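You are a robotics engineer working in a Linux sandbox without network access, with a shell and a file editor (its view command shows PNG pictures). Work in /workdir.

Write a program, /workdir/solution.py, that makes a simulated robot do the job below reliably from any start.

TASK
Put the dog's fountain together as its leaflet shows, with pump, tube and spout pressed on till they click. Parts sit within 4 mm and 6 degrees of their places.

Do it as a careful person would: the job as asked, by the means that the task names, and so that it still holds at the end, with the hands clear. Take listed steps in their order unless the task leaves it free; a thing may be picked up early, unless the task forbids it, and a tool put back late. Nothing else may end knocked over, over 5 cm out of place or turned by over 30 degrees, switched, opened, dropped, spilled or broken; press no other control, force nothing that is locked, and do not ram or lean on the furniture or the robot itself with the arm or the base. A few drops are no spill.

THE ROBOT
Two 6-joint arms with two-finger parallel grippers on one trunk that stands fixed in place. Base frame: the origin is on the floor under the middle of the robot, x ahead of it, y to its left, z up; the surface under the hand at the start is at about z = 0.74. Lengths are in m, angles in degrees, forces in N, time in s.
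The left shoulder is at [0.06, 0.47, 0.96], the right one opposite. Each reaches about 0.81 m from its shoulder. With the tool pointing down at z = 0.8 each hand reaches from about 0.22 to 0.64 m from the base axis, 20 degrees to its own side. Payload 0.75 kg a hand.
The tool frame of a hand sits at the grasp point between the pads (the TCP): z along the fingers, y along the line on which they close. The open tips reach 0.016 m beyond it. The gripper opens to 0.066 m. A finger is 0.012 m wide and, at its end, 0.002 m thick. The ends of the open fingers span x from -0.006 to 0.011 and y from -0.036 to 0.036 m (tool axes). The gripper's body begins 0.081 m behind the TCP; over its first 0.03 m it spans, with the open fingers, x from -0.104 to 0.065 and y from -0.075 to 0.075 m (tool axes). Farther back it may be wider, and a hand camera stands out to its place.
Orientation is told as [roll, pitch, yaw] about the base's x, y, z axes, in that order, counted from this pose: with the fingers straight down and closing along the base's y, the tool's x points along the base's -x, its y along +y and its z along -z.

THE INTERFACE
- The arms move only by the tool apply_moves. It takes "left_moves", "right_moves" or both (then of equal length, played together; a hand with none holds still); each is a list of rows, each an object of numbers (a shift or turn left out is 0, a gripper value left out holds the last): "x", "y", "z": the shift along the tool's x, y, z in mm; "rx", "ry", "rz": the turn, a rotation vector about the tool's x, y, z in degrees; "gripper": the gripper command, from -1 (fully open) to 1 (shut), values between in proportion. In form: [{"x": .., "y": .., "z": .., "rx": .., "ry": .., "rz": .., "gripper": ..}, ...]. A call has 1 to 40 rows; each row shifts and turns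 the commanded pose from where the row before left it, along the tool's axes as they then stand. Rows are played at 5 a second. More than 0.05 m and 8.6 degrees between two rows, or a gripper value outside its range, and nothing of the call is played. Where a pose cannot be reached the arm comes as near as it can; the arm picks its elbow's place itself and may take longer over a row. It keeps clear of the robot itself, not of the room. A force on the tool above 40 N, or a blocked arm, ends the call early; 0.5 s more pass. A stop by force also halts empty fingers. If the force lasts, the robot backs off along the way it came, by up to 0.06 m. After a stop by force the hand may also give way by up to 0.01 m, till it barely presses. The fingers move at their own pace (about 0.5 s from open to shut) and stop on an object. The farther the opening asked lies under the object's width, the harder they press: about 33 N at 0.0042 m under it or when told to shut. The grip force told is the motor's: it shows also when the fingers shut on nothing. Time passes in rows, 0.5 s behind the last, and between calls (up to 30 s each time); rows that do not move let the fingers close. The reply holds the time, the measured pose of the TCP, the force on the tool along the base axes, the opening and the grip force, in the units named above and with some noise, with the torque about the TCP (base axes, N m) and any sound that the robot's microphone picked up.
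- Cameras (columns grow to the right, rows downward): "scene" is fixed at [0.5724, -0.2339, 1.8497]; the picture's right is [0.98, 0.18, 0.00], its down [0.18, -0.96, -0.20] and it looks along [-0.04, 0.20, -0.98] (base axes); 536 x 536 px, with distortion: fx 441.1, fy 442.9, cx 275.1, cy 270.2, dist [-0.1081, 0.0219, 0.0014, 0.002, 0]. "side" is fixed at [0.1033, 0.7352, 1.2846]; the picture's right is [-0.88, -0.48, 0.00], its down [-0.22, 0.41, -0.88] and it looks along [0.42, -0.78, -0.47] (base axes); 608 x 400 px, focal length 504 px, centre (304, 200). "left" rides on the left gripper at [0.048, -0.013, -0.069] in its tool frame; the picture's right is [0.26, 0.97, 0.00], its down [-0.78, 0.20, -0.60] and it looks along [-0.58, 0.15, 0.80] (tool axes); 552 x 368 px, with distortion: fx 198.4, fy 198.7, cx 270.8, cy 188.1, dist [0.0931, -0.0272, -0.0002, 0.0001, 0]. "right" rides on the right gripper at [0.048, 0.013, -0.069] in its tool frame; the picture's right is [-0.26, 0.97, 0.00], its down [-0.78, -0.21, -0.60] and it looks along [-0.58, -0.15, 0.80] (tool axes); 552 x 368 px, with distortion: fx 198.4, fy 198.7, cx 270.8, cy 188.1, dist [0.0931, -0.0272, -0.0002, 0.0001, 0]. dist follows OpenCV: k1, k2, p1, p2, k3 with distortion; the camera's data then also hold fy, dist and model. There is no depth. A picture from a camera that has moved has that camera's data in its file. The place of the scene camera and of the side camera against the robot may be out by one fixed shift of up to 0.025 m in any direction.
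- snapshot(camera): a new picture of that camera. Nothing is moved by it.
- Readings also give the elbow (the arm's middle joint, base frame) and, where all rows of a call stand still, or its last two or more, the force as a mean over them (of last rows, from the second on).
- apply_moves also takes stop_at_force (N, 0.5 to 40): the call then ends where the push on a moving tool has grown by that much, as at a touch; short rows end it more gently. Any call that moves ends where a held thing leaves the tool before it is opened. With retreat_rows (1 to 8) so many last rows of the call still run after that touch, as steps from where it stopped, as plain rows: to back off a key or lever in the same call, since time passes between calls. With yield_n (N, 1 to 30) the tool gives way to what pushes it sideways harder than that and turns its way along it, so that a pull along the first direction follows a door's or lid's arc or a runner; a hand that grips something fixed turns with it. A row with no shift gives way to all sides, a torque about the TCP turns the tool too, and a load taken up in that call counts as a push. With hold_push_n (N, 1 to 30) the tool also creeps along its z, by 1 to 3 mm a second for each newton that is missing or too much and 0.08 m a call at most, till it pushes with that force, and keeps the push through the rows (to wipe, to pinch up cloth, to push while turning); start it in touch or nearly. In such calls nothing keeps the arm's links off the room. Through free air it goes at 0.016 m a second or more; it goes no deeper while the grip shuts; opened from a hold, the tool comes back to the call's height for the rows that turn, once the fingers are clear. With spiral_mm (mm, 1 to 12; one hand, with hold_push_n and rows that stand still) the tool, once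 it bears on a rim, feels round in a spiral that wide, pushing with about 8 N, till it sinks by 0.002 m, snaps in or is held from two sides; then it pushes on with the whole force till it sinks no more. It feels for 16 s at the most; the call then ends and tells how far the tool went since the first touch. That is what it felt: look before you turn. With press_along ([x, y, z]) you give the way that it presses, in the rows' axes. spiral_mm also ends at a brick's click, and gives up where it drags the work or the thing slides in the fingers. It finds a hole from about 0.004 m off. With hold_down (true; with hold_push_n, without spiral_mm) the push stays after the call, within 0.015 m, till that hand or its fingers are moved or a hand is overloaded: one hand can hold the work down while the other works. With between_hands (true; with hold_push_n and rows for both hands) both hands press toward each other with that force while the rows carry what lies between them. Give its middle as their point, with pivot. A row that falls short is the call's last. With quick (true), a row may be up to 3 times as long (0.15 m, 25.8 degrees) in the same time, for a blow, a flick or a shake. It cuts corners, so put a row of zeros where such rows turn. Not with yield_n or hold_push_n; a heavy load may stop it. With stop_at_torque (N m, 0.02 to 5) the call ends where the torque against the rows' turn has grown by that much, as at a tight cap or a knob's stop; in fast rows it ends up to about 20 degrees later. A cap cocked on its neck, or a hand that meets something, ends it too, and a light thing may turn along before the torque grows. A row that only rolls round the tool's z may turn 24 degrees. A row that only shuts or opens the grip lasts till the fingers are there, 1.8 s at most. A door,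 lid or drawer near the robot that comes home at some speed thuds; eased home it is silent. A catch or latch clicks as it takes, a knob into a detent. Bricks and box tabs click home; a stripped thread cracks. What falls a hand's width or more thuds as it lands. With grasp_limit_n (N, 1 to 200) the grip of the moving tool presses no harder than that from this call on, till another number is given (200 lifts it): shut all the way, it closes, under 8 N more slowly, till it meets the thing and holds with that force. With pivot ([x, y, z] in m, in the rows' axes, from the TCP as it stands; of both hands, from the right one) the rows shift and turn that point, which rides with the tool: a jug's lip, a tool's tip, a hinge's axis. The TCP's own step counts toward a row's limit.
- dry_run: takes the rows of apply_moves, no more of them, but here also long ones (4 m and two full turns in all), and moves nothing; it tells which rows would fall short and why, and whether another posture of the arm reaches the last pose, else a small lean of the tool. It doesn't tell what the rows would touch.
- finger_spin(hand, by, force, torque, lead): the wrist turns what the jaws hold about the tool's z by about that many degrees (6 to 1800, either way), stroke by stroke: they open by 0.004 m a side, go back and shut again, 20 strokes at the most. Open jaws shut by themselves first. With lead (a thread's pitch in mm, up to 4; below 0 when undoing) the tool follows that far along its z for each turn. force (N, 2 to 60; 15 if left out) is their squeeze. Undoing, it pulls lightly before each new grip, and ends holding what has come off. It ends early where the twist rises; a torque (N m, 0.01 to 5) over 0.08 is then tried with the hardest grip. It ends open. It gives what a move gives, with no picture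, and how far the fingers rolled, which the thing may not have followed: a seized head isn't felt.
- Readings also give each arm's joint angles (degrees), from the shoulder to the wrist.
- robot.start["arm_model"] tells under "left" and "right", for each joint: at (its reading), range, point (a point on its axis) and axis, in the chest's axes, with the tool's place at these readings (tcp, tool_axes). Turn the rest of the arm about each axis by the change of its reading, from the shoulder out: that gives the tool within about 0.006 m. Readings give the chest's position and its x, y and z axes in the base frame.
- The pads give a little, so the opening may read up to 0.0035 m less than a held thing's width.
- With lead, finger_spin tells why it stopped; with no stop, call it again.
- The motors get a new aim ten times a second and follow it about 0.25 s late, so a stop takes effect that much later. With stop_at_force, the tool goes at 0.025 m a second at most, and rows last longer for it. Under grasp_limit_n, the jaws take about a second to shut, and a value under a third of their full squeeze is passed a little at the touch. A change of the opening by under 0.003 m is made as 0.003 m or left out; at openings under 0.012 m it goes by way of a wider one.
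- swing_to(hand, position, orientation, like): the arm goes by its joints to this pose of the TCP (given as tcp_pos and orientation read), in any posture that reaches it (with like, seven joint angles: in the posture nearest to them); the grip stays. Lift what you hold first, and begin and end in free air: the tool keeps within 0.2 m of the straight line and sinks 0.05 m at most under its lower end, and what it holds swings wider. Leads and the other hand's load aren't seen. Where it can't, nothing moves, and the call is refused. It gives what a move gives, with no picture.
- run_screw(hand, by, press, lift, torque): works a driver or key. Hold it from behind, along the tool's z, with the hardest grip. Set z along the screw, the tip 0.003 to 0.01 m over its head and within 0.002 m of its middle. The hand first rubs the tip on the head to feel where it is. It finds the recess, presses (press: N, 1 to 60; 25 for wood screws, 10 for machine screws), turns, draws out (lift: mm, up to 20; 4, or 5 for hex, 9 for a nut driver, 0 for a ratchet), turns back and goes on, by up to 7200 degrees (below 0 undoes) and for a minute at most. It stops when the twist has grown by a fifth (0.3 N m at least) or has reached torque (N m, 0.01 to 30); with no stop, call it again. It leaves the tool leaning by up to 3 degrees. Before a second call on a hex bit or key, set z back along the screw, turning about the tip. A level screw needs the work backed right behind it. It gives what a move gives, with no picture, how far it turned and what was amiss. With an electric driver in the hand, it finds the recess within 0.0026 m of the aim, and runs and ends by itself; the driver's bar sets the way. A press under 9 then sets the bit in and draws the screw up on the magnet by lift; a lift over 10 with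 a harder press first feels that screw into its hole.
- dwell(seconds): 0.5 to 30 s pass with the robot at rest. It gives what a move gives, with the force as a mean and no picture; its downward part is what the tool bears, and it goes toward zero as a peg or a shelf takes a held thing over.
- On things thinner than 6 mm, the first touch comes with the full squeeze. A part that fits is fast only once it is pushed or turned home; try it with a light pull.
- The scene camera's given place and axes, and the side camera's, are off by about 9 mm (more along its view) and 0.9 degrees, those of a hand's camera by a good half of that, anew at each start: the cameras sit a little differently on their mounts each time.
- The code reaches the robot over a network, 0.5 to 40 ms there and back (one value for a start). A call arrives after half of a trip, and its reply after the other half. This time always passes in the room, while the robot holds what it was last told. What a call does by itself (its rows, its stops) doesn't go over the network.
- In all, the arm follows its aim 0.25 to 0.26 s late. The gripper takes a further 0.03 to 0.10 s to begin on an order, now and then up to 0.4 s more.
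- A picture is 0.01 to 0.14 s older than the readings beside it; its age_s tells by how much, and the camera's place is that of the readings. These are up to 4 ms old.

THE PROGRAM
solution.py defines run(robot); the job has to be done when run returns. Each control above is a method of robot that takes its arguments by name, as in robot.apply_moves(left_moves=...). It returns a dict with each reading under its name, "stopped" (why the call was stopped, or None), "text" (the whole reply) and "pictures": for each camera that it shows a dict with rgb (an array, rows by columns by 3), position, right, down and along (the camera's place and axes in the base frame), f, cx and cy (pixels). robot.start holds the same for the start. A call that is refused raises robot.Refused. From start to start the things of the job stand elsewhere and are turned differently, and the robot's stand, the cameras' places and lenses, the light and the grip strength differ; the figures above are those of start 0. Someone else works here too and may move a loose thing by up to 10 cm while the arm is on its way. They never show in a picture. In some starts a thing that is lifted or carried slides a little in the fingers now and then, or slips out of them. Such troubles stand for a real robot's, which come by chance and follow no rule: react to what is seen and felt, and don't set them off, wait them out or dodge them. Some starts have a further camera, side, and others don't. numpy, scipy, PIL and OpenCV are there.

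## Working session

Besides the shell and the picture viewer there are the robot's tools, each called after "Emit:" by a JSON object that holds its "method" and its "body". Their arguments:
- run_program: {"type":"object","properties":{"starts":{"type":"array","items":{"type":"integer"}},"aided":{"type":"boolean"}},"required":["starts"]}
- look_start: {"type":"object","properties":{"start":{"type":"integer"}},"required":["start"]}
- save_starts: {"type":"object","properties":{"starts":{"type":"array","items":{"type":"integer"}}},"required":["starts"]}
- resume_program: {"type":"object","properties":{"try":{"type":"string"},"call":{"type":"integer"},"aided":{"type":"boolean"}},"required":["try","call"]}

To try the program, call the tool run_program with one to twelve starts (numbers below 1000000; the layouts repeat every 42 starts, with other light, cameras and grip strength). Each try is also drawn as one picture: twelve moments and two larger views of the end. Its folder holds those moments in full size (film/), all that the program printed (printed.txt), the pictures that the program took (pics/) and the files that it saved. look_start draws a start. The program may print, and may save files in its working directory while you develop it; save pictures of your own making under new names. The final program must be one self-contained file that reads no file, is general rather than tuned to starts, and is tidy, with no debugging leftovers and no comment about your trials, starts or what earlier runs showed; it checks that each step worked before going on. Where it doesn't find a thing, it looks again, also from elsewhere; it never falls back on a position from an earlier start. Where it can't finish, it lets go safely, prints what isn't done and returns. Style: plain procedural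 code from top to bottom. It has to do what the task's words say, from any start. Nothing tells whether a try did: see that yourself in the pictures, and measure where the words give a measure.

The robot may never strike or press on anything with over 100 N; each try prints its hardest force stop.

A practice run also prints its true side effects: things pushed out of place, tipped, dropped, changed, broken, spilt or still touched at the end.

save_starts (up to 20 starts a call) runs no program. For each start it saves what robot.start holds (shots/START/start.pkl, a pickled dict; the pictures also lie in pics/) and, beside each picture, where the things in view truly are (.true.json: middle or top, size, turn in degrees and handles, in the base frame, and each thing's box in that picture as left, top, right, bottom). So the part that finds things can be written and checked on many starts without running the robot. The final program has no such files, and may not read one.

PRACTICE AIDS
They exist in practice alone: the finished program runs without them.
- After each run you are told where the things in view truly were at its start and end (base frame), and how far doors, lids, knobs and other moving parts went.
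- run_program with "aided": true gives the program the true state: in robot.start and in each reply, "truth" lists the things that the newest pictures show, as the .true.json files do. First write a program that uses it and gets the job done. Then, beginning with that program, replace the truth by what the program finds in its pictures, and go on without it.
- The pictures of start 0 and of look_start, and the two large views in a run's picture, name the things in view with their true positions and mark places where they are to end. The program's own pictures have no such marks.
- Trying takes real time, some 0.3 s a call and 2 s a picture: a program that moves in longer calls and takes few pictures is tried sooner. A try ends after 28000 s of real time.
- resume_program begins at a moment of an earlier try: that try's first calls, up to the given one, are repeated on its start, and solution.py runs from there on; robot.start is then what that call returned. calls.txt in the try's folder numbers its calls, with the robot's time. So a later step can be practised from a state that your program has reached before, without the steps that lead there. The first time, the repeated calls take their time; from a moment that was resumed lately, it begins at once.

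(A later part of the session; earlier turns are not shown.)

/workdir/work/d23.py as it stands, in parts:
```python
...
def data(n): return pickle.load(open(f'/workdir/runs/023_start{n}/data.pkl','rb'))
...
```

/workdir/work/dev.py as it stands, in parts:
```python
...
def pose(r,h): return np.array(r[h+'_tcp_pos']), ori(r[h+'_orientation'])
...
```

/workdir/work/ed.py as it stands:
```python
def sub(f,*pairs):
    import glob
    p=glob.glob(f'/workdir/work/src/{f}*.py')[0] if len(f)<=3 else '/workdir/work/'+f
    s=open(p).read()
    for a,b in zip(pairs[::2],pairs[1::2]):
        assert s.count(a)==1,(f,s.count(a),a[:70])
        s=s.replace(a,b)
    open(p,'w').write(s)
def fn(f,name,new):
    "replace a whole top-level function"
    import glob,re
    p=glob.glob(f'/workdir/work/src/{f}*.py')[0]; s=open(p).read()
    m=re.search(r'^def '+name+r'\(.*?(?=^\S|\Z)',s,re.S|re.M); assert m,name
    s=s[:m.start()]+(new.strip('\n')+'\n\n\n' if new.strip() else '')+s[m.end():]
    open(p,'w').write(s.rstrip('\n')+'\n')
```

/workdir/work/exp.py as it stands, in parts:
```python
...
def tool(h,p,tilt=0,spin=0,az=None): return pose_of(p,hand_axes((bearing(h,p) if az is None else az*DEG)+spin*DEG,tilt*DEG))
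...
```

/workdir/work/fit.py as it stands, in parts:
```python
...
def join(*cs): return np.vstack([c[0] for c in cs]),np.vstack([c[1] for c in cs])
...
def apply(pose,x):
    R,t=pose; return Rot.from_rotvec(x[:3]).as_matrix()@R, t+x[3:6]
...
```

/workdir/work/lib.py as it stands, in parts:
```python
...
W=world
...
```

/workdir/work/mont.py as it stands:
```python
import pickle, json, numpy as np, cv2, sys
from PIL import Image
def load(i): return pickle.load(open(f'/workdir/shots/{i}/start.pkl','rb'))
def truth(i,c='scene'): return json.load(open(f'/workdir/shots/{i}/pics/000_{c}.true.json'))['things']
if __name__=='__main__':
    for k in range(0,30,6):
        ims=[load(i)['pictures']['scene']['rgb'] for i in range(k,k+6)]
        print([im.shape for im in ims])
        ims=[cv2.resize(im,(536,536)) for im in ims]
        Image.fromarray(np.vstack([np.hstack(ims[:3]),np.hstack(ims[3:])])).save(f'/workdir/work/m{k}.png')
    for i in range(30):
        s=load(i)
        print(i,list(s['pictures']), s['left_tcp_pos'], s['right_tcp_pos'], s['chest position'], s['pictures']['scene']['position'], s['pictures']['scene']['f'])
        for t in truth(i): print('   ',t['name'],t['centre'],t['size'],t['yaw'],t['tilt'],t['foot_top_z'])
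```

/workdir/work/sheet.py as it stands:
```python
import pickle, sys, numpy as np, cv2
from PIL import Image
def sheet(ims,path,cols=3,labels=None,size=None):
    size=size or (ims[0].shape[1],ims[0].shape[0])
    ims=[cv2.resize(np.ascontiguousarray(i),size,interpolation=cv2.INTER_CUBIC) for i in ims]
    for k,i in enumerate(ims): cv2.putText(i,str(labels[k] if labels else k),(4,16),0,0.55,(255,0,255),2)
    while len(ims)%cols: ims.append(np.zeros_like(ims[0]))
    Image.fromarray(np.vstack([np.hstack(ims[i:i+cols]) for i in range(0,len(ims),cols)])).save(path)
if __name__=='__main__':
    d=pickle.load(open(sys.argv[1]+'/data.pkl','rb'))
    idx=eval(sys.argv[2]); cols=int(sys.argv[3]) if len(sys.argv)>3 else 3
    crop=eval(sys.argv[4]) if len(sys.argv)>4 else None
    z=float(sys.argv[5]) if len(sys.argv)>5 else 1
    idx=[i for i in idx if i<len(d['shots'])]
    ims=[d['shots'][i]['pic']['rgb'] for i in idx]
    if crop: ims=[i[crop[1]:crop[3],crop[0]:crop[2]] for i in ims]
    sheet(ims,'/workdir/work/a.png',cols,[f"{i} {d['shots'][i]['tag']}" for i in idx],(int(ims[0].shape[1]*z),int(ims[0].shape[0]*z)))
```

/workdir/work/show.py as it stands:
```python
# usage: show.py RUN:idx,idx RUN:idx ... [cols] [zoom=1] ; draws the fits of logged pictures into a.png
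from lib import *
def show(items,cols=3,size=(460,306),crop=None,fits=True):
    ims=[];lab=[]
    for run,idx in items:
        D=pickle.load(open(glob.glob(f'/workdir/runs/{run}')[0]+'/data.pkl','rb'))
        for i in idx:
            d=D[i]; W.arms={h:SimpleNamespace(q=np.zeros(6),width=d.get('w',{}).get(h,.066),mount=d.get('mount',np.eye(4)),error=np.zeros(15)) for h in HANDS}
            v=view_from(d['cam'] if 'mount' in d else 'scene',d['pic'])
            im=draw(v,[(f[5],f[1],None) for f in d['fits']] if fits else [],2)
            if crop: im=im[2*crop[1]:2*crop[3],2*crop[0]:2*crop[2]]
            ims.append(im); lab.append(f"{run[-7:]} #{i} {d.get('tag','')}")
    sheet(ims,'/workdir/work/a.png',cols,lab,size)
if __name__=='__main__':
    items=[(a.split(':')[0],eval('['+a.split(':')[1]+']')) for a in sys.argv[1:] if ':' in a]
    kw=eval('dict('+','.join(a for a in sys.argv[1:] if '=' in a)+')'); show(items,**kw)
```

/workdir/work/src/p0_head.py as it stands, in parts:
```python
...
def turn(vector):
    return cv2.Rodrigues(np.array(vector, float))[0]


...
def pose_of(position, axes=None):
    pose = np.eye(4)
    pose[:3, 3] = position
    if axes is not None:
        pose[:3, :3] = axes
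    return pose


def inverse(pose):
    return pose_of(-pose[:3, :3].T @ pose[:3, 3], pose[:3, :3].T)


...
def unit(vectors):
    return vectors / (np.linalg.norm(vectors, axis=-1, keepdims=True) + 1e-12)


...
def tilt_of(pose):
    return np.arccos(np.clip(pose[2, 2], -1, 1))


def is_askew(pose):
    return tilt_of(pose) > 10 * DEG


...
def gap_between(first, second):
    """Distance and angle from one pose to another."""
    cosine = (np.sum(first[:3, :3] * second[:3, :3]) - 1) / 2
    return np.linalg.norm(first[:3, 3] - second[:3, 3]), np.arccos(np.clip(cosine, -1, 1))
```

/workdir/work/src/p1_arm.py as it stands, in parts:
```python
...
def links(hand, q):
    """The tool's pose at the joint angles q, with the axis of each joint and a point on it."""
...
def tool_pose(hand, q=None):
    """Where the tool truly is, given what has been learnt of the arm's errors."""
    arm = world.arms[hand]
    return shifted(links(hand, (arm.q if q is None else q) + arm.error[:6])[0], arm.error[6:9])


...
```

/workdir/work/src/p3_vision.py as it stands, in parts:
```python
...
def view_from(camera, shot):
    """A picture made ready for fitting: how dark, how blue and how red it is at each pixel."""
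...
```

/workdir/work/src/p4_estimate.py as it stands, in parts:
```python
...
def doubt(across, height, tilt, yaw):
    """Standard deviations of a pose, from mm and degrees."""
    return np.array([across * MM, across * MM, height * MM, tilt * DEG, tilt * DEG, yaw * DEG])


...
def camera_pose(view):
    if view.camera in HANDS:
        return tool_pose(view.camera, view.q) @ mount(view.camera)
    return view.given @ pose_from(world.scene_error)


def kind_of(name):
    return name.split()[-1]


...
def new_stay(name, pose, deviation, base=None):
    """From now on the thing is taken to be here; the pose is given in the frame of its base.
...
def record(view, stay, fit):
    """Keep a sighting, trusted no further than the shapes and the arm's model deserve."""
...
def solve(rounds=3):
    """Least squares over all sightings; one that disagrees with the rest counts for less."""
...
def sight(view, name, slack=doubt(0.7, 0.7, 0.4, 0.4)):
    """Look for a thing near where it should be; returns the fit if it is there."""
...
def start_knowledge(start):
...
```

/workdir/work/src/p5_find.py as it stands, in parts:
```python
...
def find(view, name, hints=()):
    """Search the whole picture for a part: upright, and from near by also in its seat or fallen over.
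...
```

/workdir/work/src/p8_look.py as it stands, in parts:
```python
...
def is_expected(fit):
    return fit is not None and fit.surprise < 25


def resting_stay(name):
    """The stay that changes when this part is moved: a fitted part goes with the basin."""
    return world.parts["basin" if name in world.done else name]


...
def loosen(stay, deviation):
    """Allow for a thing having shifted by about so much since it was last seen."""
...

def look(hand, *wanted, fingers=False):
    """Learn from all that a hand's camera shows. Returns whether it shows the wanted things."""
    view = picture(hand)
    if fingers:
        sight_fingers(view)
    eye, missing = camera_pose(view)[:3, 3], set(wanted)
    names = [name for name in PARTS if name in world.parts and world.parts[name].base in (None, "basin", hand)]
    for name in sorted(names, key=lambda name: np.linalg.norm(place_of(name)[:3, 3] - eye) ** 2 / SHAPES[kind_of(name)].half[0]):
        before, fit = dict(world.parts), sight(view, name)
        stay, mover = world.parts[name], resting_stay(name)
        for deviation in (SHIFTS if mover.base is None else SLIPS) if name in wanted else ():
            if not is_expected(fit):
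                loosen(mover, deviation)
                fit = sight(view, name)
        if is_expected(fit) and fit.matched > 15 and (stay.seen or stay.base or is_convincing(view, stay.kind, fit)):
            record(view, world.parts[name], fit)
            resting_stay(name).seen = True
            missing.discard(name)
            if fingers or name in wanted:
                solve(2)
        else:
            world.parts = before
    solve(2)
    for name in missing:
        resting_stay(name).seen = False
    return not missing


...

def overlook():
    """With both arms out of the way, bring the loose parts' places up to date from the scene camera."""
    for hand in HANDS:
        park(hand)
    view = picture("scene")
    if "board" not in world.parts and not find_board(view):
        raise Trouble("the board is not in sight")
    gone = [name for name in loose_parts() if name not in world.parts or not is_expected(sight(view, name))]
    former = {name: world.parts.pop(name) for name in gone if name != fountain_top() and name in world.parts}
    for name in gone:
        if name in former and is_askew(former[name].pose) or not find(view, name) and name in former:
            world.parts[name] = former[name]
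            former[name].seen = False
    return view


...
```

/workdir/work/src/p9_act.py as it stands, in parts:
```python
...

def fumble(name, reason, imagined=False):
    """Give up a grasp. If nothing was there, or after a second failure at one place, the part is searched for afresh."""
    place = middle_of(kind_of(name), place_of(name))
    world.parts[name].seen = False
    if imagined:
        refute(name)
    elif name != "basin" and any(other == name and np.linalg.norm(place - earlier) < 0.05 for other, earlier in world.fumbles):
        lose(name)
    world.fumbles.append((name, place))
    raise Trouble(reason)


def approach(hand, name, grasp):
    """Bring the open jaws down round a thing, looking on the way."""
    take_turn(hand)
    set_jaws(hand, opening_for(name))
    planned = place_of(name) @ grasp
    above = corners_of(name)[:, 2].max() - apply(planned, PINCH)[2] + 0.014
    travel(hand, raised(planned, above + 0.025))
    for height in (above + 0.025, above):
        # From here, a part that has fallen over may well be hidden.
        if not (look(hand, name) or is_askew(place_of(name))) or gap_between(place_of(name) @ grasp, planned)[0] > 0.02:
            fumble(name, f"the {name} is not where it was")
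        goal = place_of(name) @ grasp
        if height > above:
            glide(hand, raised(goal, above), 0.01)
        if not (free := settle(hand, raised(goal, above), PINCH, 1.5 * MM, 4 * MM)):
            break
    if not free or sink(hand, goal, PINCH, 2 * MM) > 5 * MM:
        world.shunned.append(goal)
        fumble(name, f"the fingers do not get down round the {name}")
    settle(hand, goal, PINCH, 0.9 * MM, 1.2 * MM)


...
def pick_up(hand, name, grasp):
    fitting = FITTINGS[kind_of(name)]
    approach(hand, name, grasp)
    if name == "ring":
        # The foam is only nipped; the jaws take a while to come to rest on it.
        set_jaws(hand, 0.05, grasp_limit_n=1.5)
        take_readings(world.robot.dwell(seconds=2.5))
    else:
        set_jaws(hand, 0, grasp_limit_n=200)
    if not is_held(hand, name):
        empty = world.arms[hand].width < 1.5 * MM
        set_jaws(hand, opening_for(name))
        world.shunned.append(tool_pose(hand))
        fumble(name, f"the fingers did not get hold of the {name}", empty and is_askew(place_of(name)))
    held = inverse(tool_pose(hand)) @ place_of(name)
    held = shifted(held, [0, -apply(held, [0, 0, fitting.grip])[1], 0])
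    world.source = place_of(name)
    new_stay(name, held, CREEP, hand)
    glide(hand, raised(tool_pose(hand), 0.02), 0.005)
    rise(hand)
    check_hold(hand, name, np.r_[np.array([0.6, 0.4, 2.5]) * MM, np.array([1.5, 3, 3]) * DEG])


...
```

```bash
cd /workdir/work; export OMP_NUM_THREADS=1 OPENBLAS_NUM_THREADS=1; ls ../runs/*/data.pkl 2>/dev/null | wc -l; ls ../runs/04*/data.pkl | tr '\n' ' '; cat > t2.py <<'EOF'
import re,glob,collections,numpy as np
D=collections.defaultdict(list); weak=[]
for f in sorted(glob.glob('/workdir/runs/04[4679]_*/log.txt')):
    for l in open(f):
        if ' look #' in l and ' ok ' in l:
            last={}
            for m in re.finditer(r'(\w+):(0\.\d+)/(\d+)/(\d+)\[',l): last[m.group(1)]=(float(m.group(2)),int(m.group(3)))
            for k,(s,n) in last.items():
                ctx='hand' if '| in[' in l and (len(last)==1 or k not in('basi','tray','plat')) else 'seat' if '| off[' in l else 'loose'
                D[k[:4],ctx].append(s)
                if s<.58 and k not in('ring',): weak.append((f.split('/')[-2],l.strip()[:150]))
for k in sorted(D): print(k,len(D[k]),np.percentile(D[k],[0,2,10,50,90]).round(2))
print(len(weak))
for w in weak[:45]: print(*w)
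EOF
python3 t2.py
```

```text
45
../runs/042_start3/data.pkl ../runs/043_start3/data.pkl ../runs/044_start3/data.pkl ('basi', 'loose') 300 [0.59 0.64 0.71 0.8  0.87]
('cap', 'hand') 118 [0.46 0.49 0.7  0.84 0.87]
('cap', 'loose') 81 [0.66 0.67 0.69 0.84 0.88]
('firs', 'hand') 95 [0.61 0.69 0.73 0.86 0.92]
('firs', 'loose') 74 [0.73 0.77 0.83 0.91 0.93]
('firs', 'seat') 31 [0.62 0.65 0.7  0.74 0.79]
('plat', 'hand') 87 [0.45 0.47 0.53 0.67 0.74]
('plat', 'loose') 172 [0.65 0.69 0.72 0.81 0.9 ]
('plat', 'seat') 62 [0.7  0.73 0.78 0.82 0.85]
('pump', 'hand') 106 [0.59 0.6  0.66 0.76 0.84]
('pump', 'loose') 83 [0.58 0.62 0.66 0.72 0.78]
('ring', 'hand') 105 [0.5  0.52 0.6  0.7  0.83]
('ring', 'loose') 86 [0.73 0.76 0.8  0.84 0.88]
('ring', 'seat') 32 [0.66 0.68 0.7  0.75 0.8 ]
('seco', 'hand') 86 [0.46 0.48 0.55 0.76 0.91]
('seco', 'loose') 99 [0.47 0.58 0.73 0.84 0.93]
('seco', 'seat') 31 [0.59 0.6  0.65 0.74 0.78]
('tray', 'hand') 72 [0.68 0.69 0.72 0.77 0.81]
('tray', 'loose') 174 [0.59 0.61 0.77 0.85 0.9 ]
('tray', 'seat') 130 [0.49 0.65 0.73 0.82 0.87]
('tube', 'hand') 97 [0.64 0.65 0.7  0.78 0.83]
('tube', 'loose') 95 [0.46 0.5  0.51 0.78 0.87]
55
046_start42 370     look #64 l ok  tr ba seco:0.52/33/1[ 0.6 -0.5 -0.9] tu pl | in[ 0.4 -0.3 11.4] t0.8 T[-54.   0.] z50 t0 T[56.8  0.3] z58 t1
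046_start42 431     look #75 r ok  plat:0.45/60/1[-0.1  0.1  0.2] | in[-0.3 -0.9 20.9] t0.9 T[ 609. -341.  901.] t1
046_start44 342     look #48 l ok  tray:0.49/105/12[-0.2  0.4  0.7] ba se tu | off[ 2.7  1.9 52.1] t7.8 T[-1.4  0. ] z46 t0 y0
046_start44 456     look #64 l ok  seco:0.55/44/0[0.1 0.3 0.2] pl T[545.   2. 757.] t0 T[55.1 -1. ] z50 t0
046_start46 450     look #64 l ok  seco:0.47/38/0[-0.1  0.1  0.1] T[55.  -0.9] z50 t0 T[379. 129. 757.] t0
046_start46 466     look #66 l ok  tray:0.89/144/0[-0.3  0.1  0.6] ba seco:0.48/30/0[-0.1  0.4  0.3] tu ca | in[ 0.5  0.3 13.5] t0.6 T[55.  -0.9] z50 t0 T[-56.   
046_start46 501     look #73 r ok  plat:0.55/75/1[-0.   0.3  0. ] | in[-0.1 -0.4 23.7] t0.6 T[ 553. -312.  902.] t1
046_start48 257     look #40 r ok  tray:0.52/88/17[-0.7 -0.2  1. ] ba tu | off[-4.5  2.6 53.6] t7.0 T[-1.1 -0.8] z46 t0 y-1
046_start48 501     look #82 r ok  tray:0.87/121/0[ 0.  -0.2 -0. ] ba seco:0.47/29/0[ 0.2  0.1 -0.1] | in[-0.1 -0.1 12.2] t0.3 T[54.3 -2.5] z50 t0 T[-56.9  -1.1] 
046_start49 52   look #15 l ok  tr ba pl tube:0.52/25/8[ 1.2 -1.5  0.6]
046_start49 134   look #33 l ok  tr ba fi pl tube:0.51/27/1[-1.1 -0.7  0.6] pu
046_start49 209     look #47 l ok  tr tube:0.51/25/2[-1.2  0.2  0.8] pl
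046_start49 277     look #61 l ok  tr tube:0.50/24/2[-1.  -0.3  0.4]
046_start49 284     look #62 l ok  tr tube:0.50/24/4[-1.  -0.1 -0.2]
046_start49 307   look #67 l ok  tray:0.93/323/44 ba fi se tube:0.53/28/2[ 0.2  0.4 -0.5] ca
046_start49 312     look #68 l ok  tr tube:0.55/36/6[ 1.  -1.1 -1.8]
046_start49 315     look #69 l ok  tr tube:0.55/35/4[ 1.  -1.4 -3.8]
046_start49 330     look #71 l ok  tray:0.82/111/32 tube:0.48/39/2[ 0.4  0.8 -0.7]
046_start49 335     look #72 l ok  tray:0.78/71/26 tube:0.51/42/2[ 0.4  0.1 -1.1]
046_start49 351   look #75 l ok  tr fi tube:0.51/24/6[-1.3  0.6 -0.6]
046_start49 359     look #77 l ok  tr tube:0.56/31/5[-1.2 -0.6  0.3] pl
046_start49 376     look #79 l ok  tr tube:0.52/38/5[0.1 2.2 1.9]
046_start49 379     look #80 l ok  tr tube:0.51/39/4[0.4 2.1 0.5]
046_start49 397     look #82 l ok  tr tube:0.46/27/3[-0.9 -0.   1.2]
046_start49 400     look #83 l ok  tube:0.51/28/4[-0.7  2.7  1.7] pl
046_start49 420   look #86 l ok  tr ba fi pl tube:0.56/46/5[0.8 0.7 1.6] ri pu
046_start52 547     look #85 r ok  plat:0.47/68/0[ 0.1  0.1 -0. ] | in[-0.1 -0.1 22.7] t1.1 T[ 547. -312.  900.] t1
046_start54 433     look #65 r ok  plat:0.53/85/0[ 0.1  0.1 -0.1] | in[-0.1  0.8 22.6] t0.9 T[ 608. -272.  907.] t1
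047_start50 391     look #69 r ok  plat:0.56/70/1[ 0.2  0.2 -0. ] | in[-0.2  0.4 20.9] t1.0 T[ 524. -325.  900.] t1
047_start55 480     look #77 r ok  plat:0.52/61/1[0.  0.2 0. ] | in[-0.3 -0.1 21.6] t0.5 T[ 594. -315.  900.] t1
047_start56 385     look #63 r ok  plat:0.51/57/11[-0.2  1.2  0.5] | in[-0.8  0.3 23.7] t0.7 T[ 496. -399.  903.] t0
047_start58 407     look #68 r ok  plat:0.56/72/0[-0.   0.2  0.1] | in[-0.1  0.6 21.4] t0.8 T[ 525. -307.  900.] t1
047_start59 390     look #64 l ok  tr ba seco:0.48/31/0[ 0.2 -0.5 -0.6] tu pl | in[ 0.1 -0.1 13.2] t0.4 T[-55.4   0.1] z62 t1 T[55.1 -2.3] z50 t0
047_start59 422     look #70 r ok  plat:0.57/59/0[-0.1  0.   0.1] | in[ 0.7 -0.3 21.9] t0.4 T[ 537. -397.  900.] t0
047_start60 449     look #74 r ok  plat:0.51/64/0[ 0.1  0.  -0. ] | in[-0.4  0.2 21.6] t0.7 T[ 585. -310.  901.] t1
047_start61 450     look #70 r ok  plat:0.54/59/1[-0.   0.2  0.1] | in[ 0.   0.1 21.4] t1.1 T[ 540. -317.  902.] t1
047_start61 514     look #79 l ok  pl cap:0.49/24/2[ 1.1 -0.7 -1.2] tu | in[-0.3  0.3 22.1] t0.6 T[0. 0.] z124 t9
047_start61 523     look #80 l ok  pl cap:0.46/22/3[ 1.5 -0.9 -1.6] tu | in[-0.3  0.3 22.3] t0.3 T[ 3.6 -5.2] z123 t14
047_start61 535     look #81 l ok  pl cap:0.49/23/3[ 1.4 -1.1 -1.6] tu | in[-0.3  0.3 22.1] t0.9 T[-0.4 -2.2] z125 t12
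049_start103 411     look #64 r ok  tray:0.78/144/0[-0.  -0.2 -0.2] seco:0.52/32/2[-0.8 -0.5  0.5] ba | in[-0.   0.3 16.9] t0.5 T[54.4 -1. ] z50 t0 T[-61.    2.3] 
049_start103 414     look #65 r ok  tr ba seco:0.46/29/1[-0.7 -0.4  0.5] tu | in[-0.   0.3 17. ] t0.4 T[54.4 -1. ] z50 t0 T[-61.    2.3] z59 t1
049_start103 450     look #71 r ok  plat:0.57/57/1[-0.1  0.3  0.2] | in[-0.1  0.1 23.6] t1.4 T[ 538. -316.  902.] t1
049_start86 423     look #66 r ok  seco:0.54/33/4[ 1.   0.7 -0.7] ba | in[ 0.9  0.7 11.1] t1.3 T[549.   4. 905.] t1 T[-55.9  -1.7] z50 t0
049_start86 427     look #67 r ok  seco:0.54/33/1[ 0.7  0.8 -0.7] | in[ 0.9  0.6 11. ] t0.4 T[426. -20. 784.] t1 T[-55.9  -1.7] z50 t0
049_start86 523     look #83 r ok  plat:0.46/64/0[-0.1  0.   0.1] tr fi | in[-0.   0.8 21.8] t1.7 T[ 605. -482.  901.] t1
```

```bash
cd /workdir/work; export OMP_NUM_THREADS=1 OPENBLAS_NUM_THREADS=1; cat rec.py; ls -la ../runs/*/data.pkl | awk '{printf "%s:%d ", $9, $5/1e6}' | sed 's#../runs/##g; s#/data.pkl##g'
```

```text
# recorded pictures with the program's knowledge at that time
from lib import *
import copy
_c={}
def recorded(run,i,name):
    if run not in _c: _c[run]=[pickle.load(open(f'/workdir/runs/{run}/{f}.pkl','rb')) for f in('data','plays')]
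    D,P=_c[run]; d=D[i]
    cks=sorted(int(f.split('_')[-1][:-4]) for f in glob.glob(f'/workdir/runs/{run}/ck_*.pkl'))
    ck=max(c for c in cks if c<=d['n']); vars(W).update(pickle.load(open(f'/workdir/runs/{run}/ck_{ck}.pkl','rb')))
    W.__dict__.setdefault('losses',[]); W.refuted=[]
    W.parts.pop(name,None)
    for h in HANDS:
        r=[p for p in P if p['h']==h and p['n']<d['n']]; W.arms[h].q=r[-1]['q1']; W.arms[h].width=d.get('w',{}).get(h,.066)
    T=[t for t in d['truth'] if true_pose(t)[0]==kind_of(name)]
    return view_from(d['cam'],d['pic']),T
TUBES=[('039_start0',range(50,81)),('039_start2',range(37,52)),('039_start28',range(34,55)),('039_start8',range(40,60)),('040_start0',[35,36,37,38,43,44]),('040_start2',range(36,56)),('040_start28',range(38,50)),('040_start8',range(43,70))]
def in_view(v,c):
    p=apply(inverse(camera_pose(v)),c); px=project(v,p)
    return v.camera=='scene' or (not v.covered[pixel_indices(v,px)] and np.linalg.norm(p)<.36 and np.linalg.norm(p[:2])<1.4*p[2])
005_start0:18 006_start11:30 006_start3:31 008_start10:23 013_start11:7 014_start11:4 015_start11:3 016_start11:3 017_start11:10 019_start11:8 020_start11:3 021_start11:16 022_start11:4 023_start1:6 023_start13:6 023_start16:6 023_start17:6 023_start19:6 023_start2:6 023_start22:6 023_start27:6 023_start28:6 023_start6:6 023_start7:6 023_start9:6 024_start5:32 026_start5:19 027_start13:6 027_start5:19 029_start1:28 029_start11:28 029_start5:26 030_start8:25 033_start17:37 034_start6:25 035_start15:26 035_start6:21 036_start6:24 037_start15:22 037_start6:22 039_start17:25 039_start25:22 042_start3:4 043_start3:0 044_start3:0 
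```

```bash
cd /workdir/work; export OMP_NUM_THREADS=1 OPENBLAS_NUM_THREADS=1; cat > e.py <<'EOF'
from ed import *
sub('p8','''def look(hand, *wanted, fingers=False):''','''def sight_moved(view, name):
    """Look for a thing where it should be; if that gives no good fit, allow for its having moved."""
    fit, mover = sight(view, name), resting_stay(name)
    for deviation in SHIFTS if mover.base is None else SLIPS:
        if not is_expected(fit) or fit.share < 0.65:
            before = dict(world.parts), list(world.stays), world.spread
            loosen(mover, deviation)
            if is_expected(other := sight(view, name)) and (not is_expected(fit) or other.share > fit.share + 0.08):
                fit = other
            else:
                world.parts, world.stays, world.spread = before
    return fit


def look(hand, *wanted, fingers=False):''',
'''        before, fit = dict(world.parts), sight(view, name)
        stay, mover = world.parts[name], resting_stay(name)
        for deviation in (SHIFTS if mover.base is None else SLIPS) if name in wanted else ():
            if not is_expected(fit):
                loosen(mover, deviation)
                fit = sight(view, name)
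''','''        before, stay = dict(world.parts), world.parts[name]
        fit = sight_moved(view, name) if name in wanted else sight(view, name)
''',
'''def overlook():''','''def behind_arms(view, point):
    """Whether an arm is in the way of the camera's view of a point."""
    joints = np.array([[*links(hand, arm.q)[2][1:4], tool_pose(hand)[:3, 3]] for hand, arm in world.arms.items()])
    bones = np.linspace(joints[:, :-1], joints[:, 1:], 10).reshape(-1, 3)
    return np.linalg.norm(np.linspace(camera_pose(view)[:3, 3], point, 60)[:, None] - bones, axis=-1).min() < 0.07


def overlook():''',
'''        if name in former and is_askew(former[name].pose) or not find(view, name) and name in former:
''','''        unclear = name in former and (is_askew(former[name].pose) or behind_arms(view, former[name].pose[:3, 3]))
        if unclear or not find(view, name) and name in former:
''')
EOF
python3 e.py; cat > tslip.py <<'EOF'
# in-hand looks: prior disturbed by a slip; how often is the result right, with and without the retry for weak fits
from lib import *
from mont import load
import collections
rng=np.random.default_rng(int(sys.argv[1]))
def old(view,name):
    fit,mover=sight(view,name),resting_stay(name)
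    for d in SLIPS:
        if not is_expected(fit): loosen(mover,d); fit=sight(view,name)
    return fit
R=collections.defaultdict(lambda:collections.Counter())
for p in sorted(glob.glob('/workdir/runs/0[23]*/data.pkl'))[int(sys.argv[1])::2]:
    D=pickle.load(open(p,'rb'))
    for d in D:
        if 'places' not in d or 'eye' not in d or not d.get('tag'): continue
        name=d['tag'].split()[0]; h=d['cam']
        if name not in d['places'] or name=='basin': continue
        P=d['places'][name]; tool=d['eye']@inverse(d['mount']); held=inverse(tool)@P
        if np.linalg.norm(apply(held,[0,0,FITTINGS[kind_of(name)].grip])-PINCH)>.008 or abs(d['w'][h]-FITTINGS[kind_of(name)].width)>(.01 if name=='ring' else .004): continue
        fs=[f for f in d['fits'] if f[0]==name]
        if not fs: continue
        for slip in ('none','yaw','pitch','both'):
            ax={'none':[0,0,0],'yaw':[0,0,rng.choice([-1,1])*rng.uniform(5,14)],'pitch':[0,rng.choice([-1,1])*rng.uniform(5,14),0],'both':[0,rng.normal()*6,rng.normal()*6]}[slip]
            if slip=='yaw' and SHAPES[kind_of(name)].round: continue
            up=unit(tool[2,:3]*[1,0,1]); F=pose_of(PINCH,np.array([np.cross([0,1,0],up),[0,1,0],up]).T)
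            wrong=F@pose_of([0,0,0 if slip=='none' else rng.uniform(0,5)*MM],turn(np.array(ax)*DEG))@inverse(F)@held
            for m,f in (('old',old),('new',sight_moved)):
                start_knowledge(load(0)); W.spread=W.spread*1e-4
                for k in HANDS: W.arms[k].q=d['q'][k]; W.arms[k].width=d['w'][k]
                W.arms[h].mount=d['mount']
                for n,Q in d['places'].items():
                    if n!=name: new_stay(n,tool_pose(h)@inverse(tool)@Q,doubt(1,1,1,1))
                new_stay(name,wrong,CREEP,h); v=view_from(h,d['pic']); fit=f(v,name)
                if is_expected(fit) and fit.matched>15:
                    record(v,W.parts[name],fit); solve(2); E=inverse(held)@W.parts[name].pose
                    ang=tilt_of(E) if SHAPES[kind_of(name)].round else gap_between(E,np.eye(4))[1]
                    res='ok' if ang<3*DEG and np.hypot(*E[:2,3])<1.5*MM else 'wrong'
                else: res='miss'
                R[kind_of(name),slip][m+' '+res]+=1
for k in sorted(R): print(k,sorted(R[k].items()))
EOF
(timeout 550 python3 tslip.py 0 > o1.txt 2>&1 &) ; timeout 550 python3 tslip.py 1 > o2.txt 2>&1; sleep 20; cat o1.txt o2.txt
```

```text
('pump', 'both') [('new ok', 19), ('new wrong', 2), ('old ok', 17), ('old wrong', 4)]
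('pump', 'none') [('new ok', 21), ('old ok', 21)]
('pump', 'pitch') [('new ok', 10), ('new wrong', 11), ('old ok', 4), ('old wrong', 17)]
('ring', 'both') [('new ok', 9), ('new wrong', 1), ('old ok', 8), ('old wrong', 2)]
('ring', 'none') [('new ok', 10), ('old ok', 10)]
('ring', 'pitch') [('new ok', 4), ('new wrong', 6), ('old ok', 2), ('old wrong', 8)]
('pump', 'both') [('new ok', 17), ('new wrong', 6), ('old ok', 16), ('old wrong', 7)]
('pump', 'none') [('new ok', 23), ('old ok', 23)]
('pump', 'pitch') [('new ok', 9), ('new wrong', 14), ('old ok', 1), ('old wrong', 22)]
('ring', 'both') [('new ok', 21), ('new wrong', 3), ('old ok', 20), ('old wrong', 4)]
('ring', 'none') [('new ok', 24), ('old ok', 24)]
('ring', 'pitch') [('new ok', 12), ('new wrong', 12), ('old ok', 6), ('old wrong', 18)]
('tube', 'both') [('new wrong', 3), ('old wrong', 3)]
('tube', 'none') [('new ok', 3), ('old ok', 3)]
('tube', 'pitch') [('new ok', 3), ('old ok', 2), ('old wrong', 1)]
```

Emit:
{"method": "run_program", "body": {"starts": [88,84,61,130], "aided": true}}

```text
start 88: the program ran to its end; ended at 652 s after 558 calls; force stops 0; side effects: none; picture: runs/054_start88/film.png
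truly, at the start (base frame, m): fountain basin middle [0.558, -0.011, 0.787], turned 78.0 degrees; foam ring middle [0.342, -0.011, 0.761], turned -55.0 degrees; filter tray middle [0.596, 0.277, 0.762], turned 163.0 degrees; carbon filter middle [0.443, 0.321, 0.757], turned 97.0 degrees; carbon filter middle [0.379, 0.129, 0.757], turned -6.0 degrees; drinking plate middle [0.558, -0.301, 0.762], turned -117.0 degrees; water pump middle [0.464, 0.151, 0.77], turned -68.0 degrees; riser tube middle [0.37, -0.095, 0.788], turned -93.0 degrees; spout cap middle [0.314, -0.196, 0.763], turned 55.0 degrees; beige work board middle [0.474, -0.015, 0.749], turned -93.0 degrees
truly, at the end (base frame, m): fountain basin middle [0.465, 0.022, 0.787], turned 48.0 degrees; foam ring middle [0.464, 0.023, 0.772], turned -119.0 degrees; filter tray middle [0.466, 0.021, 0.808], turned 48.0 degrees; carbon filter middle [0.504, 0.063, 0.807], turned 45.0 degrees; carbon filter middle [0.428, -0.021, 0.807], turned -59.0 degrees; drinking plate middle [0.466, 0.023, 0.83], turned -132.0 degrees; water pump middle [0.465, 0.022, 0.776], turned -41.0 degrees; riser tube middle [0.465, 0.022, 0.824], turned -137.0 degrees; spout cap middle [0.465, 0.022, 0.864], turned 62.0 degrees; folded blue shorts middle [0.462, 0.745, 0.764], turned -89.0 degrees; folded grey shorts middle [0.454, 0.742, 0.748], turned -91.0 degrees
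Trouble: the first filter is not where it was.
The fountain is put together.

start 84: the program ran to its end; ended at 967 s after 658 calls; force stops 0; side effects: none; picture: runs/054_start84/film.png
truly, at the start (base frame, m): fountain basin middle [0.563, -0.058, 0.787], turned -107.0 degrees; foam ring middle [0.33, -0.198, 0.761], turned 147.0 degrees; filter tray middle [0.608, 0.203, 0.762], turned 133.0 degrees; carbon filter middle [0.443, 0.308, 0.757], turned -114.0 degrees; carbon filter middle [0.383, 0.138, 0.757], turned -155.0 degrees; drinking plate middle [0.609, -0.341, 0.762], turned -114.0 degrees; water pump middle [0.388, 0.044, 0.77], turned -92.0 degrees; riser tube middle [0.381, -0.131, 0.788], turned -92.0 degrees; spout cap middle [0.435, -0.269, 0.763], turned 14.0 degrees; beige work board middle [0.484, -0.05, 0.749], turned -92.0 degrees
truly, at the end (base frame, m): fountain basin middle [0.397, 0.014, 0.787], turned -53.0 degrees; foam ring middle [0.398, 0.015, 0.772], turned -162.0 degrees; filter tray middle [0.397, 0.013, 0.808], turned 127.0 degrees; carbon filter middle [0.363, 0.057, 0.807], turned -147.0 degrees; carbon filter middle [0.431, -0.033, 0.807], turned -168.0 degrees; drinking plate middle [0.397, 0.014, 0.83], turned -53.0 degrees; water pump middle [0.397, 0.014, 0.776], turned -33.0 degrees; riser tube middle [0.397, 0.014, 0.824], turned -6.0 degrees; spout cap middle [0.397, 0.014, 0.864], turned 41.0 degrees; folded blue shorts middle [0.462, 0.645, 0.764], turned -89.0 degrees; folded grey shorts middle [0.454, 0.642, 0.748], turned -91.0 degrees
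truly, parts that move: laundry light switch turns from -7 (shut) to 7 (open) degrees: 7 at the start, 7 to 7 on the way, 7 at the end
The fountain is put together.

start 61: the program ran to its end; ended at 606 s after 496 calls; force stops 0; side effects: none; picture: runs/054_start61/film.png
truly, at the start (base frame, m): fountain basin middle [0.531, -0.062, 0.787], turned 86.0 degrees; foam ring middle [0.331, -0.042, 0.761], turned -49.0 degrees; filter tray middle [0.556, 0.315, 0.762], turned -159.0 degrees; carbon filter middle [0.349, 0.303, 0.757], turned -148.0 degrees; carbon filter middle [0.36, 0.15, 0.757], turned 26.0 degrees; drinking plate middle [0.541, -0.315, 0.762], turned 151.0 degrees; water pump middle [0.595, 0.15, 0.77], turned 71.0 degrees; riser tube middle [0.362, -0.113, 0.788], turned -92.0 degrees; spout cap middle [0.364, 0.042, 0.763], turned -22.0 degrees; beige work board middle [0.466, -0.032, 0.749], turned -92.0 degrees
truly, at the end (base frame, m): fountain basin middle [0.475, 0.019, 0.787], turned 73.0 degrees; foam ring middle [0.474, 0.02, 0.772], turned -82.0 degrees; filter tray middle [0.474, 0.021, 0.808], turned 72.0 degrees; carbon filter middle [0.491, 0.075, 0.807], turned 173.0 degrees; carbon filter middle [0.457, -0.033, 0.807], turned 10.0 degrees; drinking plate middle [0.474, 0.021, 0.83], turned -107.0 degrees; water pump middle [0.475, 0.019, 0.776], turned 103.0 degrees; riser tube middle [0.475, 0.019, 0.824], turned -124.0 degrees; spout cap middle [0.475, 0.019, 0.864], turned -26.0 degrees; folded blue shorts middle [0.412, 0.745, 0.764], turned -89.0 degrees; folded grey shorts middle [0.404, 0.742, 0.748], turned -91.0 degrees
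The fountain is put together.

start 130: the program ran to its end; ended at 683 s after 554 calls; force stops 0; side effects: none; picture: runs/054_start130/film.png
truly, at the start (base frame, m): fountain basin middle [0.558, -0.011, 0.787], turned 78.0 degrees; foam ring middle [0.342, -0.011, 0.761], turned -55.0 degrees; filter tray middle [0.596, 0.277, 0.762], turned 163.0 degrees; carbon filter middle [0.443, 0.321, 0.757], turned 97.0 degrees; carbon filter middle [0.379, 0.129, 0.757], turned -6.0 degrees; drinking plate middle [0.558, -0.301, 0.762], turned -117.0 degrees; water pump middle [0.464, 0.151, 0.77], turned -68.0 degrees; riser tube middle [0.37, -0.095, 0.788], turned -93.0 degrees; spout cap middle [0.314, -0.196, 0.763], turned 55.0 degrees; beige work board middle [0.474, -0.015, 0.749], turned -93.0 degrees
truly, at the end (base frame, m): fountain basin middle [0.449, -0.03, 0.787], turned 91.0 degrees; foam ring middle [0.45, -0.031, 0.772], turned -78.0 degrees; filter tray middle [0.448, -0.031, 0.808], turned 90.0 degrees; carbon filter middle [0.447, 0.024, 0.807], turned 57.0 degrees; carbon filter middle [0.449, -0.087, 0.807], turned 74.0 degrees; drinking plate middle [0.449, -0.029, 0.83], turned -89.0 degrees; water pump middle [0.449, -0.03, 0.776], turned -37.0 degrees; riser tube middle [0.449, -0.03, 0.824], turned -64.0 degrees; spout cap middle [0.449, -0.03, 0.864], turned 67.0 degrees
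Trouble: the second filter is not where it was.
Trouble: the second filter is not where it was.
The fountain is put together.
```

```bash
cd /workdir/work; export OMP_NUM_THREADS=1 OPENBLAS_NUM_THREADS=1; ls -la ../runs/054*/data.pkl; for r in 054_start130 054_start88; do echo == $r; grep -B4 -A9 "not where" ../runs/$r/log.txt | cut -c1-170; done; grep -n "def sight_moved" -A14 src/p8*
```

```text
-rw-r--r-- 1 agent agent 63503295 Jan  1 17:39 ../runs/054_start130/data.pkl
-rw-r--r-- 1 agent agent 57033714 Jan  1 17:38 ../runs/054_start61/data.pkl
-rw-r--r-- 1 agent agent 80674601 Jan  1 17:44 ../runs/054_start84/data.pkl
-rw-r--r-- 1 agent agent 60950827 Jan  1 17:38 ../runs/054_start88/data.pkl
== 054_start130
 380 advance second filter t=452 cpu=34
 384   pick_up left second filter lean 35 at [380.4 130.3 750.2]
 390     look #62 l ok  seco:0.63/50/2[-0.5 -0.3  0.2] seco:0.63/50/0[-0.7 -0.4  0.1] T[54.  -0.9] z50 t0 T[379. 129. 757.] t0
 395     look #63 l MISSING  T[54.  -0.9] z50 t0 T[379. 129. 757.] t0
 395 >> Trouble: the second filter is not where it was.
 395 regroup [65.9, 35.4]
 398 advance second filter t=482 cpu=37
 405   look #65 l ok  tr ba seco:0.82/66/0[ 0.  -0.3 -0.2] fi pl tu T[54.  -0.9] z50 t0 T[379. 129. 757.] t0
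 405   pick_up left second filter lean 35 at [380.4 130.1 750.4]
 410     look #66 l ok  seco:0.66/53/0[-0.3 -0.2  0. ] T[54.  -0.9] z50 t0 T[379. 129. 757.] t0
 412     settle True [ 0.8 -1.1  2.1] yaw -0.0 ang 0.4
 414     look #67 l MISSING  T[54.  -0.9] z50 t0 T[379. 129. 757.] t0
 414 >> Trouble: the second filter is not where it was.
 414 regroup [65.9, 65.9]
 417 advance second filter t=513 cpu=41
 421   find second filter scene 0.65 [379.4 129.7 750. ] t0 T[54.  -0.9] z50 t0 T[379. 129. 757.] t0
 424   look #69 l ok  tr ba seco:0.77/61/1[ 0.1 -0.  -0.1] fi pl tu T[54.  -0.9] z50 t0 T[379. 129. 757.] t0
 424   pick_up left second filter lean 35 at [380.6 130.  750. ]
 429     look #70 l ok  seco:0.65/52/1[-0.2 -0.1  0.1] seco:0.65/52/0[-0.2 -0.1  0.1] T[54.  -0.9] z50 t0 T[379. 129. 757.] t0
 431     settle True [ 0.4 -0.3  2.5] yaw 0.0 ang 0.2
 433     look #71 l ok  seco:0.46/37/0[0.  0.1 0.1] seco:0.46/37/0[0.  0.1 0.1] T[54.  -0.9] z50 t0 T[379. 129. 757.] t0
 433     settle True [ 0.5 -0.3  2.6] yaw 0.1 ang 0.3
== 054_start88
 332     look #52 l ok  tray:0.83/246/0[ 0.  -0.1 -0.2] ba pl tu | off[-0.3 -1.1 45.7] t0.1 T[-0.1 -1.4] z46 t0 y0
 332 advance first filter t=400 cpu=29
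 336   pick_up left first filter lean 10 at [444.3 319.4 750.5]
 341     look #54 l MISSING 
 341 >> Trouble: the first filter is not where it was.
 341 regroup [66.0, 35.0]
 344 advance first filter t=417 cpu=29
 347   find first filter scene 0.62 [372.  250.8 750. ] t0 T[372. 253. 757.] t0
 350   look #56 l ok  tr ba firs:0.76/61/1[ 0.2 -0.1 -0.3] T[372. 253. 757.] t0
 350   pick_up left first filter lean 10 at [373.5 251.2 750. ]
 355     look #57 l ok  firs:0.92/73/1[-0.2 -0.1  0.5] tr ba T[372. 253. 757.] t0
 359     look #58 l ok  firs:0.92/73/0[-0.2  0.   0.3] tr ba T[372. 253. 757.] t0
 370     look #59 l ok  firs:0.80/51/0[ 0.4 -0.1 -0.5] tr ba se | in[ 0.3 -0.2 13.3] t0.9 T[373. 253. 901.] t1
 370   pick_up w=49.9
52:def sight_moved(view, name):
53-    """Look for a thing where it should be; if that gives no good fit, allow for its having moved."""
54-    fit, mover = sight(view, name), resting_stay(name)
55-    for deviation in SHIFTS if mover.base is None else SLIPS:
56-        if not is_expected(fit) or fit.share < 0.65:
57-            before = dict(world.parts), list(world.stays), world.spread
58-            loosen(mover, deviation)
59-            if is_expected(other := sight(view, name)) and (not is_expected(fit) or other.share > fit.share + 0.08):
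60-                fit = other
61-            else:
62-                world.parts, world.stays, world.spread = before
63-    return fit
64-
65-
66-def look(hand, *wanted, fingers=False):
```

```bash
cd /workdir/work; export OMP_NUM_THREADS=1 OPENBLAS_NUM_THREADS=1; python3 show.py 054_start130:62,63,70,71 cols=2
```

```text
(no output)
```

View /workdir/work/a.png

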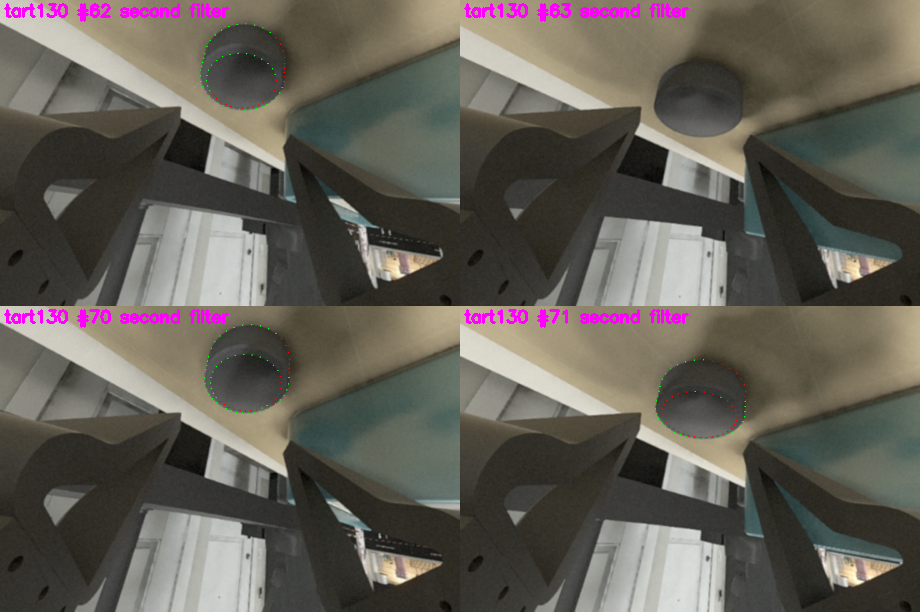

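```bash
cd /workdir/work; export OMP_NUM_THREADS=1 OPENBLAS_NUM_THREADS=1; cat > e.py <<'EOF'
from ed import *
sub('p9','''def fumble(name, reason, imagined=False):
    """Give up a grasp. If nothing was there, or after a second failure at one place, the part is searched for afresh."""
''','''def fumble(name, tool, reason, imagined=False):
    """Give up a grasp with the tool at this pose, and shun it from now on. If nothing was there,
    or after a second failure at one place, the part is searched for afresh."""
    world.shunned.append(tool)
''','''fumble(name, f"the {name} is not where it was")''','''fumble(name, planned, f"the {name} is not where it was")''',
'''        world.shunned.append(goal)
        fumble(name, f"the fingers do not''','''        fumble(name, goal, f"the fingers do not''',
'''        world.shunned.append(tool_pose(hand))
        fumble(name, f"the fingers did''','''        fumble(name, tool_pose(hand), f"the fingers did''')
s=open('tslip.py').read()
s=s.replace("def old(view,name):","""def mk(limit,margin):
    def f(view,name):
        fit, mover = sight(view, name), resting_stay(name)
        for deviation in SLIPS:
            if not is_expected(fit) or fit.share < limit:
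                before = dict(world.parts), list(world.stays), world.spread
                loosen(mover, deviation)
                if is_expected(other := sight(view, name)) and (not is_expected(fit) or other.share > fit.share + margin): fit = other
                else: world.parts, world.stays, world.spread = before
        return fit
    return f
M=[('old',mk(0,0)),('65/8',mk(.65,.08)),('all/5',mk(1,.05)),('all/3',mk(1,.03))]
ST=load(0)
def old(view,name):""").replace("(('old',old),('new',sight_moved))","M").replace("runs/0[23]*/data","runs/054*/data").replace("start_knowledge(load(0))","start_knowledge(ST)")
s=s.replace("name=d['tag'].split()[0]; h=d['cam']","t=d['tag'].split(); name=' '.join(t[:2]) if t[0] in('first','second') else t[0]; h=d['cam']")
s=s.replace("R[kind_of(name),slip][m+' '+res]+=1","R[kind_of(name),slip][m,res]+=1").replace("for k in sorted(R): print(k,sorted(R[k].items()))","pickle.dump(dict(R),open(f'slip{sys.argv[1]}.pkl','wb'))")
s=s.replace("('none','yaw','pitch','both')","('none','yaw','pitch','pitch','both')")
open('tslip.py','w').write(s)
EOF
python3 e.py; (timeout 560 python3 tslip.py 0 > o1.txt 2>&1 &) ; time timeout 560 python3 tslip.py 1 > o2.txt 2>&1; sleep 15; cat o1.txt o2.txt; cat > t2.py <<'EOF'
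import pickle,collections
R=collections.defaultdict(collections.Counter)
for i in (0,1):
    for k,v in pickle.load(open(f'slip{i}.pkl','rb')).items(): R[k]+=v
ms=list(dict.fromkeys(m for v in R.values() for m,_ in v))
for k in sorted(R): print('%-7s %-6s'%k,*['%s: %2d/%2d/%2d  '%(m,*[R[k][m,r] for r in('ok','wrong','miss')]) for m in ms])
EOF
python3 t2.py
```

```text
cap     both   old:  7/ 7/ 0   65/8:  9/ 5/ 0   all/5: 13/ 1/ 0   all/3: 13/ 1/ 0  
cap     none   old: 14/ 0/ 0   65/8: 14/ 0/ 0   all/5: 14/ 0/ 0   all/3: 14/ 0/ 0  
cap     pitch  old:  1/27/ 0   65/8: 17/11/ 0   all/5: 23/ 5/ 0   all/3: 26/ 2/ 0  
filter  both   old: 18/ 4/ 0   65/8: 18/ 4/ 0   all/5: 18/ 4/ 0   all/3: 18/ 4/ 0  
filter  none   old: 22/ 0/ 0   65/8: 22/ 0/ 0   all/5: 22/ 0/ 0   all/3: 22/ 0/ 0  
filter  pitch  old: 18/25/ 1   65/8: 27/16/ 1   all/5: 29/14/ 1   all/3: 34/ 9/ 1  
plate   both   old:  7/ 0/ 0   65/8:  7/ 0/ 0   all/5:  7/ 0/ 0   all/3:  7/ 0/ 0  
plate   none   old:  7/ 0/ 0   65/8:  7/ 0/ 0   all/5:  7/ 0/ 0   all/3:  7/ 0/ 0  
plate   pitch  old: 14/ 0/ 0   65/8: 14/ 0/ 0   all/5: 14/ 0/ 0   all/3: 14/ 0/ 0  
plate   yaw    old:  5/ 2/ 0   65/8:  7/ 0/ 0   all/5:  7/ 0/ 0   all/3:  7/ 0/ 0  
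pump    both   old: 14/ 4/ 0   65/8: 16/ 2/ 0   all/5: 15/ 3/ 0   all/3: 17/ 1/ 0  
pump    none   old: 18/ 0/ 0   65/8: 18/ 0/ 0   all/5: 18/ 0/ 0   all/3: 17/ 1/ 0  
pump    pitch  old:  3/33/ 0   65/8: 16/20/ 0   all/5: 20/16/ 0   all/3: 22/14/ 0  
ring    both   old:  9/ 3/ 0   65/8: 10/ 2/ 0   all/5: 10/ 2/ 0   all/3: 11/ 1/ 0  
ring    none   old: 12/ 0/ 0   65/8: 12/ 0/ 0   all/5: 12/ 0/ 0   all/3: 12/ 0/ 0  
ring    pitch  old: 10/14/ 0   65/8: 15/ 9/ 0   all/5: 15/ 9/ 0   all/3: 15/ 9/ 0  
tray    both   old:  7/ 1/ 0   65/8:  8/ 0/ 0   all/5:  8/ 0/ 0   all/3:  8/ 0/ 0  
tray    none   old:  8/ 0/ 0   65/8:  8/ 0/ 0   all/5:  8/ 0/ 0   all/3:  8/ 0/ 0  
tray    pitch  old: 15/ 1/ 0   65/8: 16/ 0/ 0   all/5: 16/ 0/ 0   all/3: 16/ 0/ 0  
tray    yaw    old:  8/ 0/ 0   65/8:  8/ 0/ 0   all/5:  8/ 0/ 0   all/3:  8/ 0/ 0  
tube    both   old:  2/10/ 0   65/8:  5/ 7/ 0   all/5:  6/ 6/ 0   all/3:  8/ 4/ 0  
tube    none   old: 12/ 0/ 0   65/8: 12/ 0/ 0   all/5: 12/ 0/ 0   all/3: 12/ 0/ 0  
tube    pitch  old:  4/18/ 2   65/8: 14/10/ 0   all/5: 16/ 8/ 0   all/3: 16/ 8/ 0  
real	3m42.980s
user	3m32.541s
sys	0m6.330s
```

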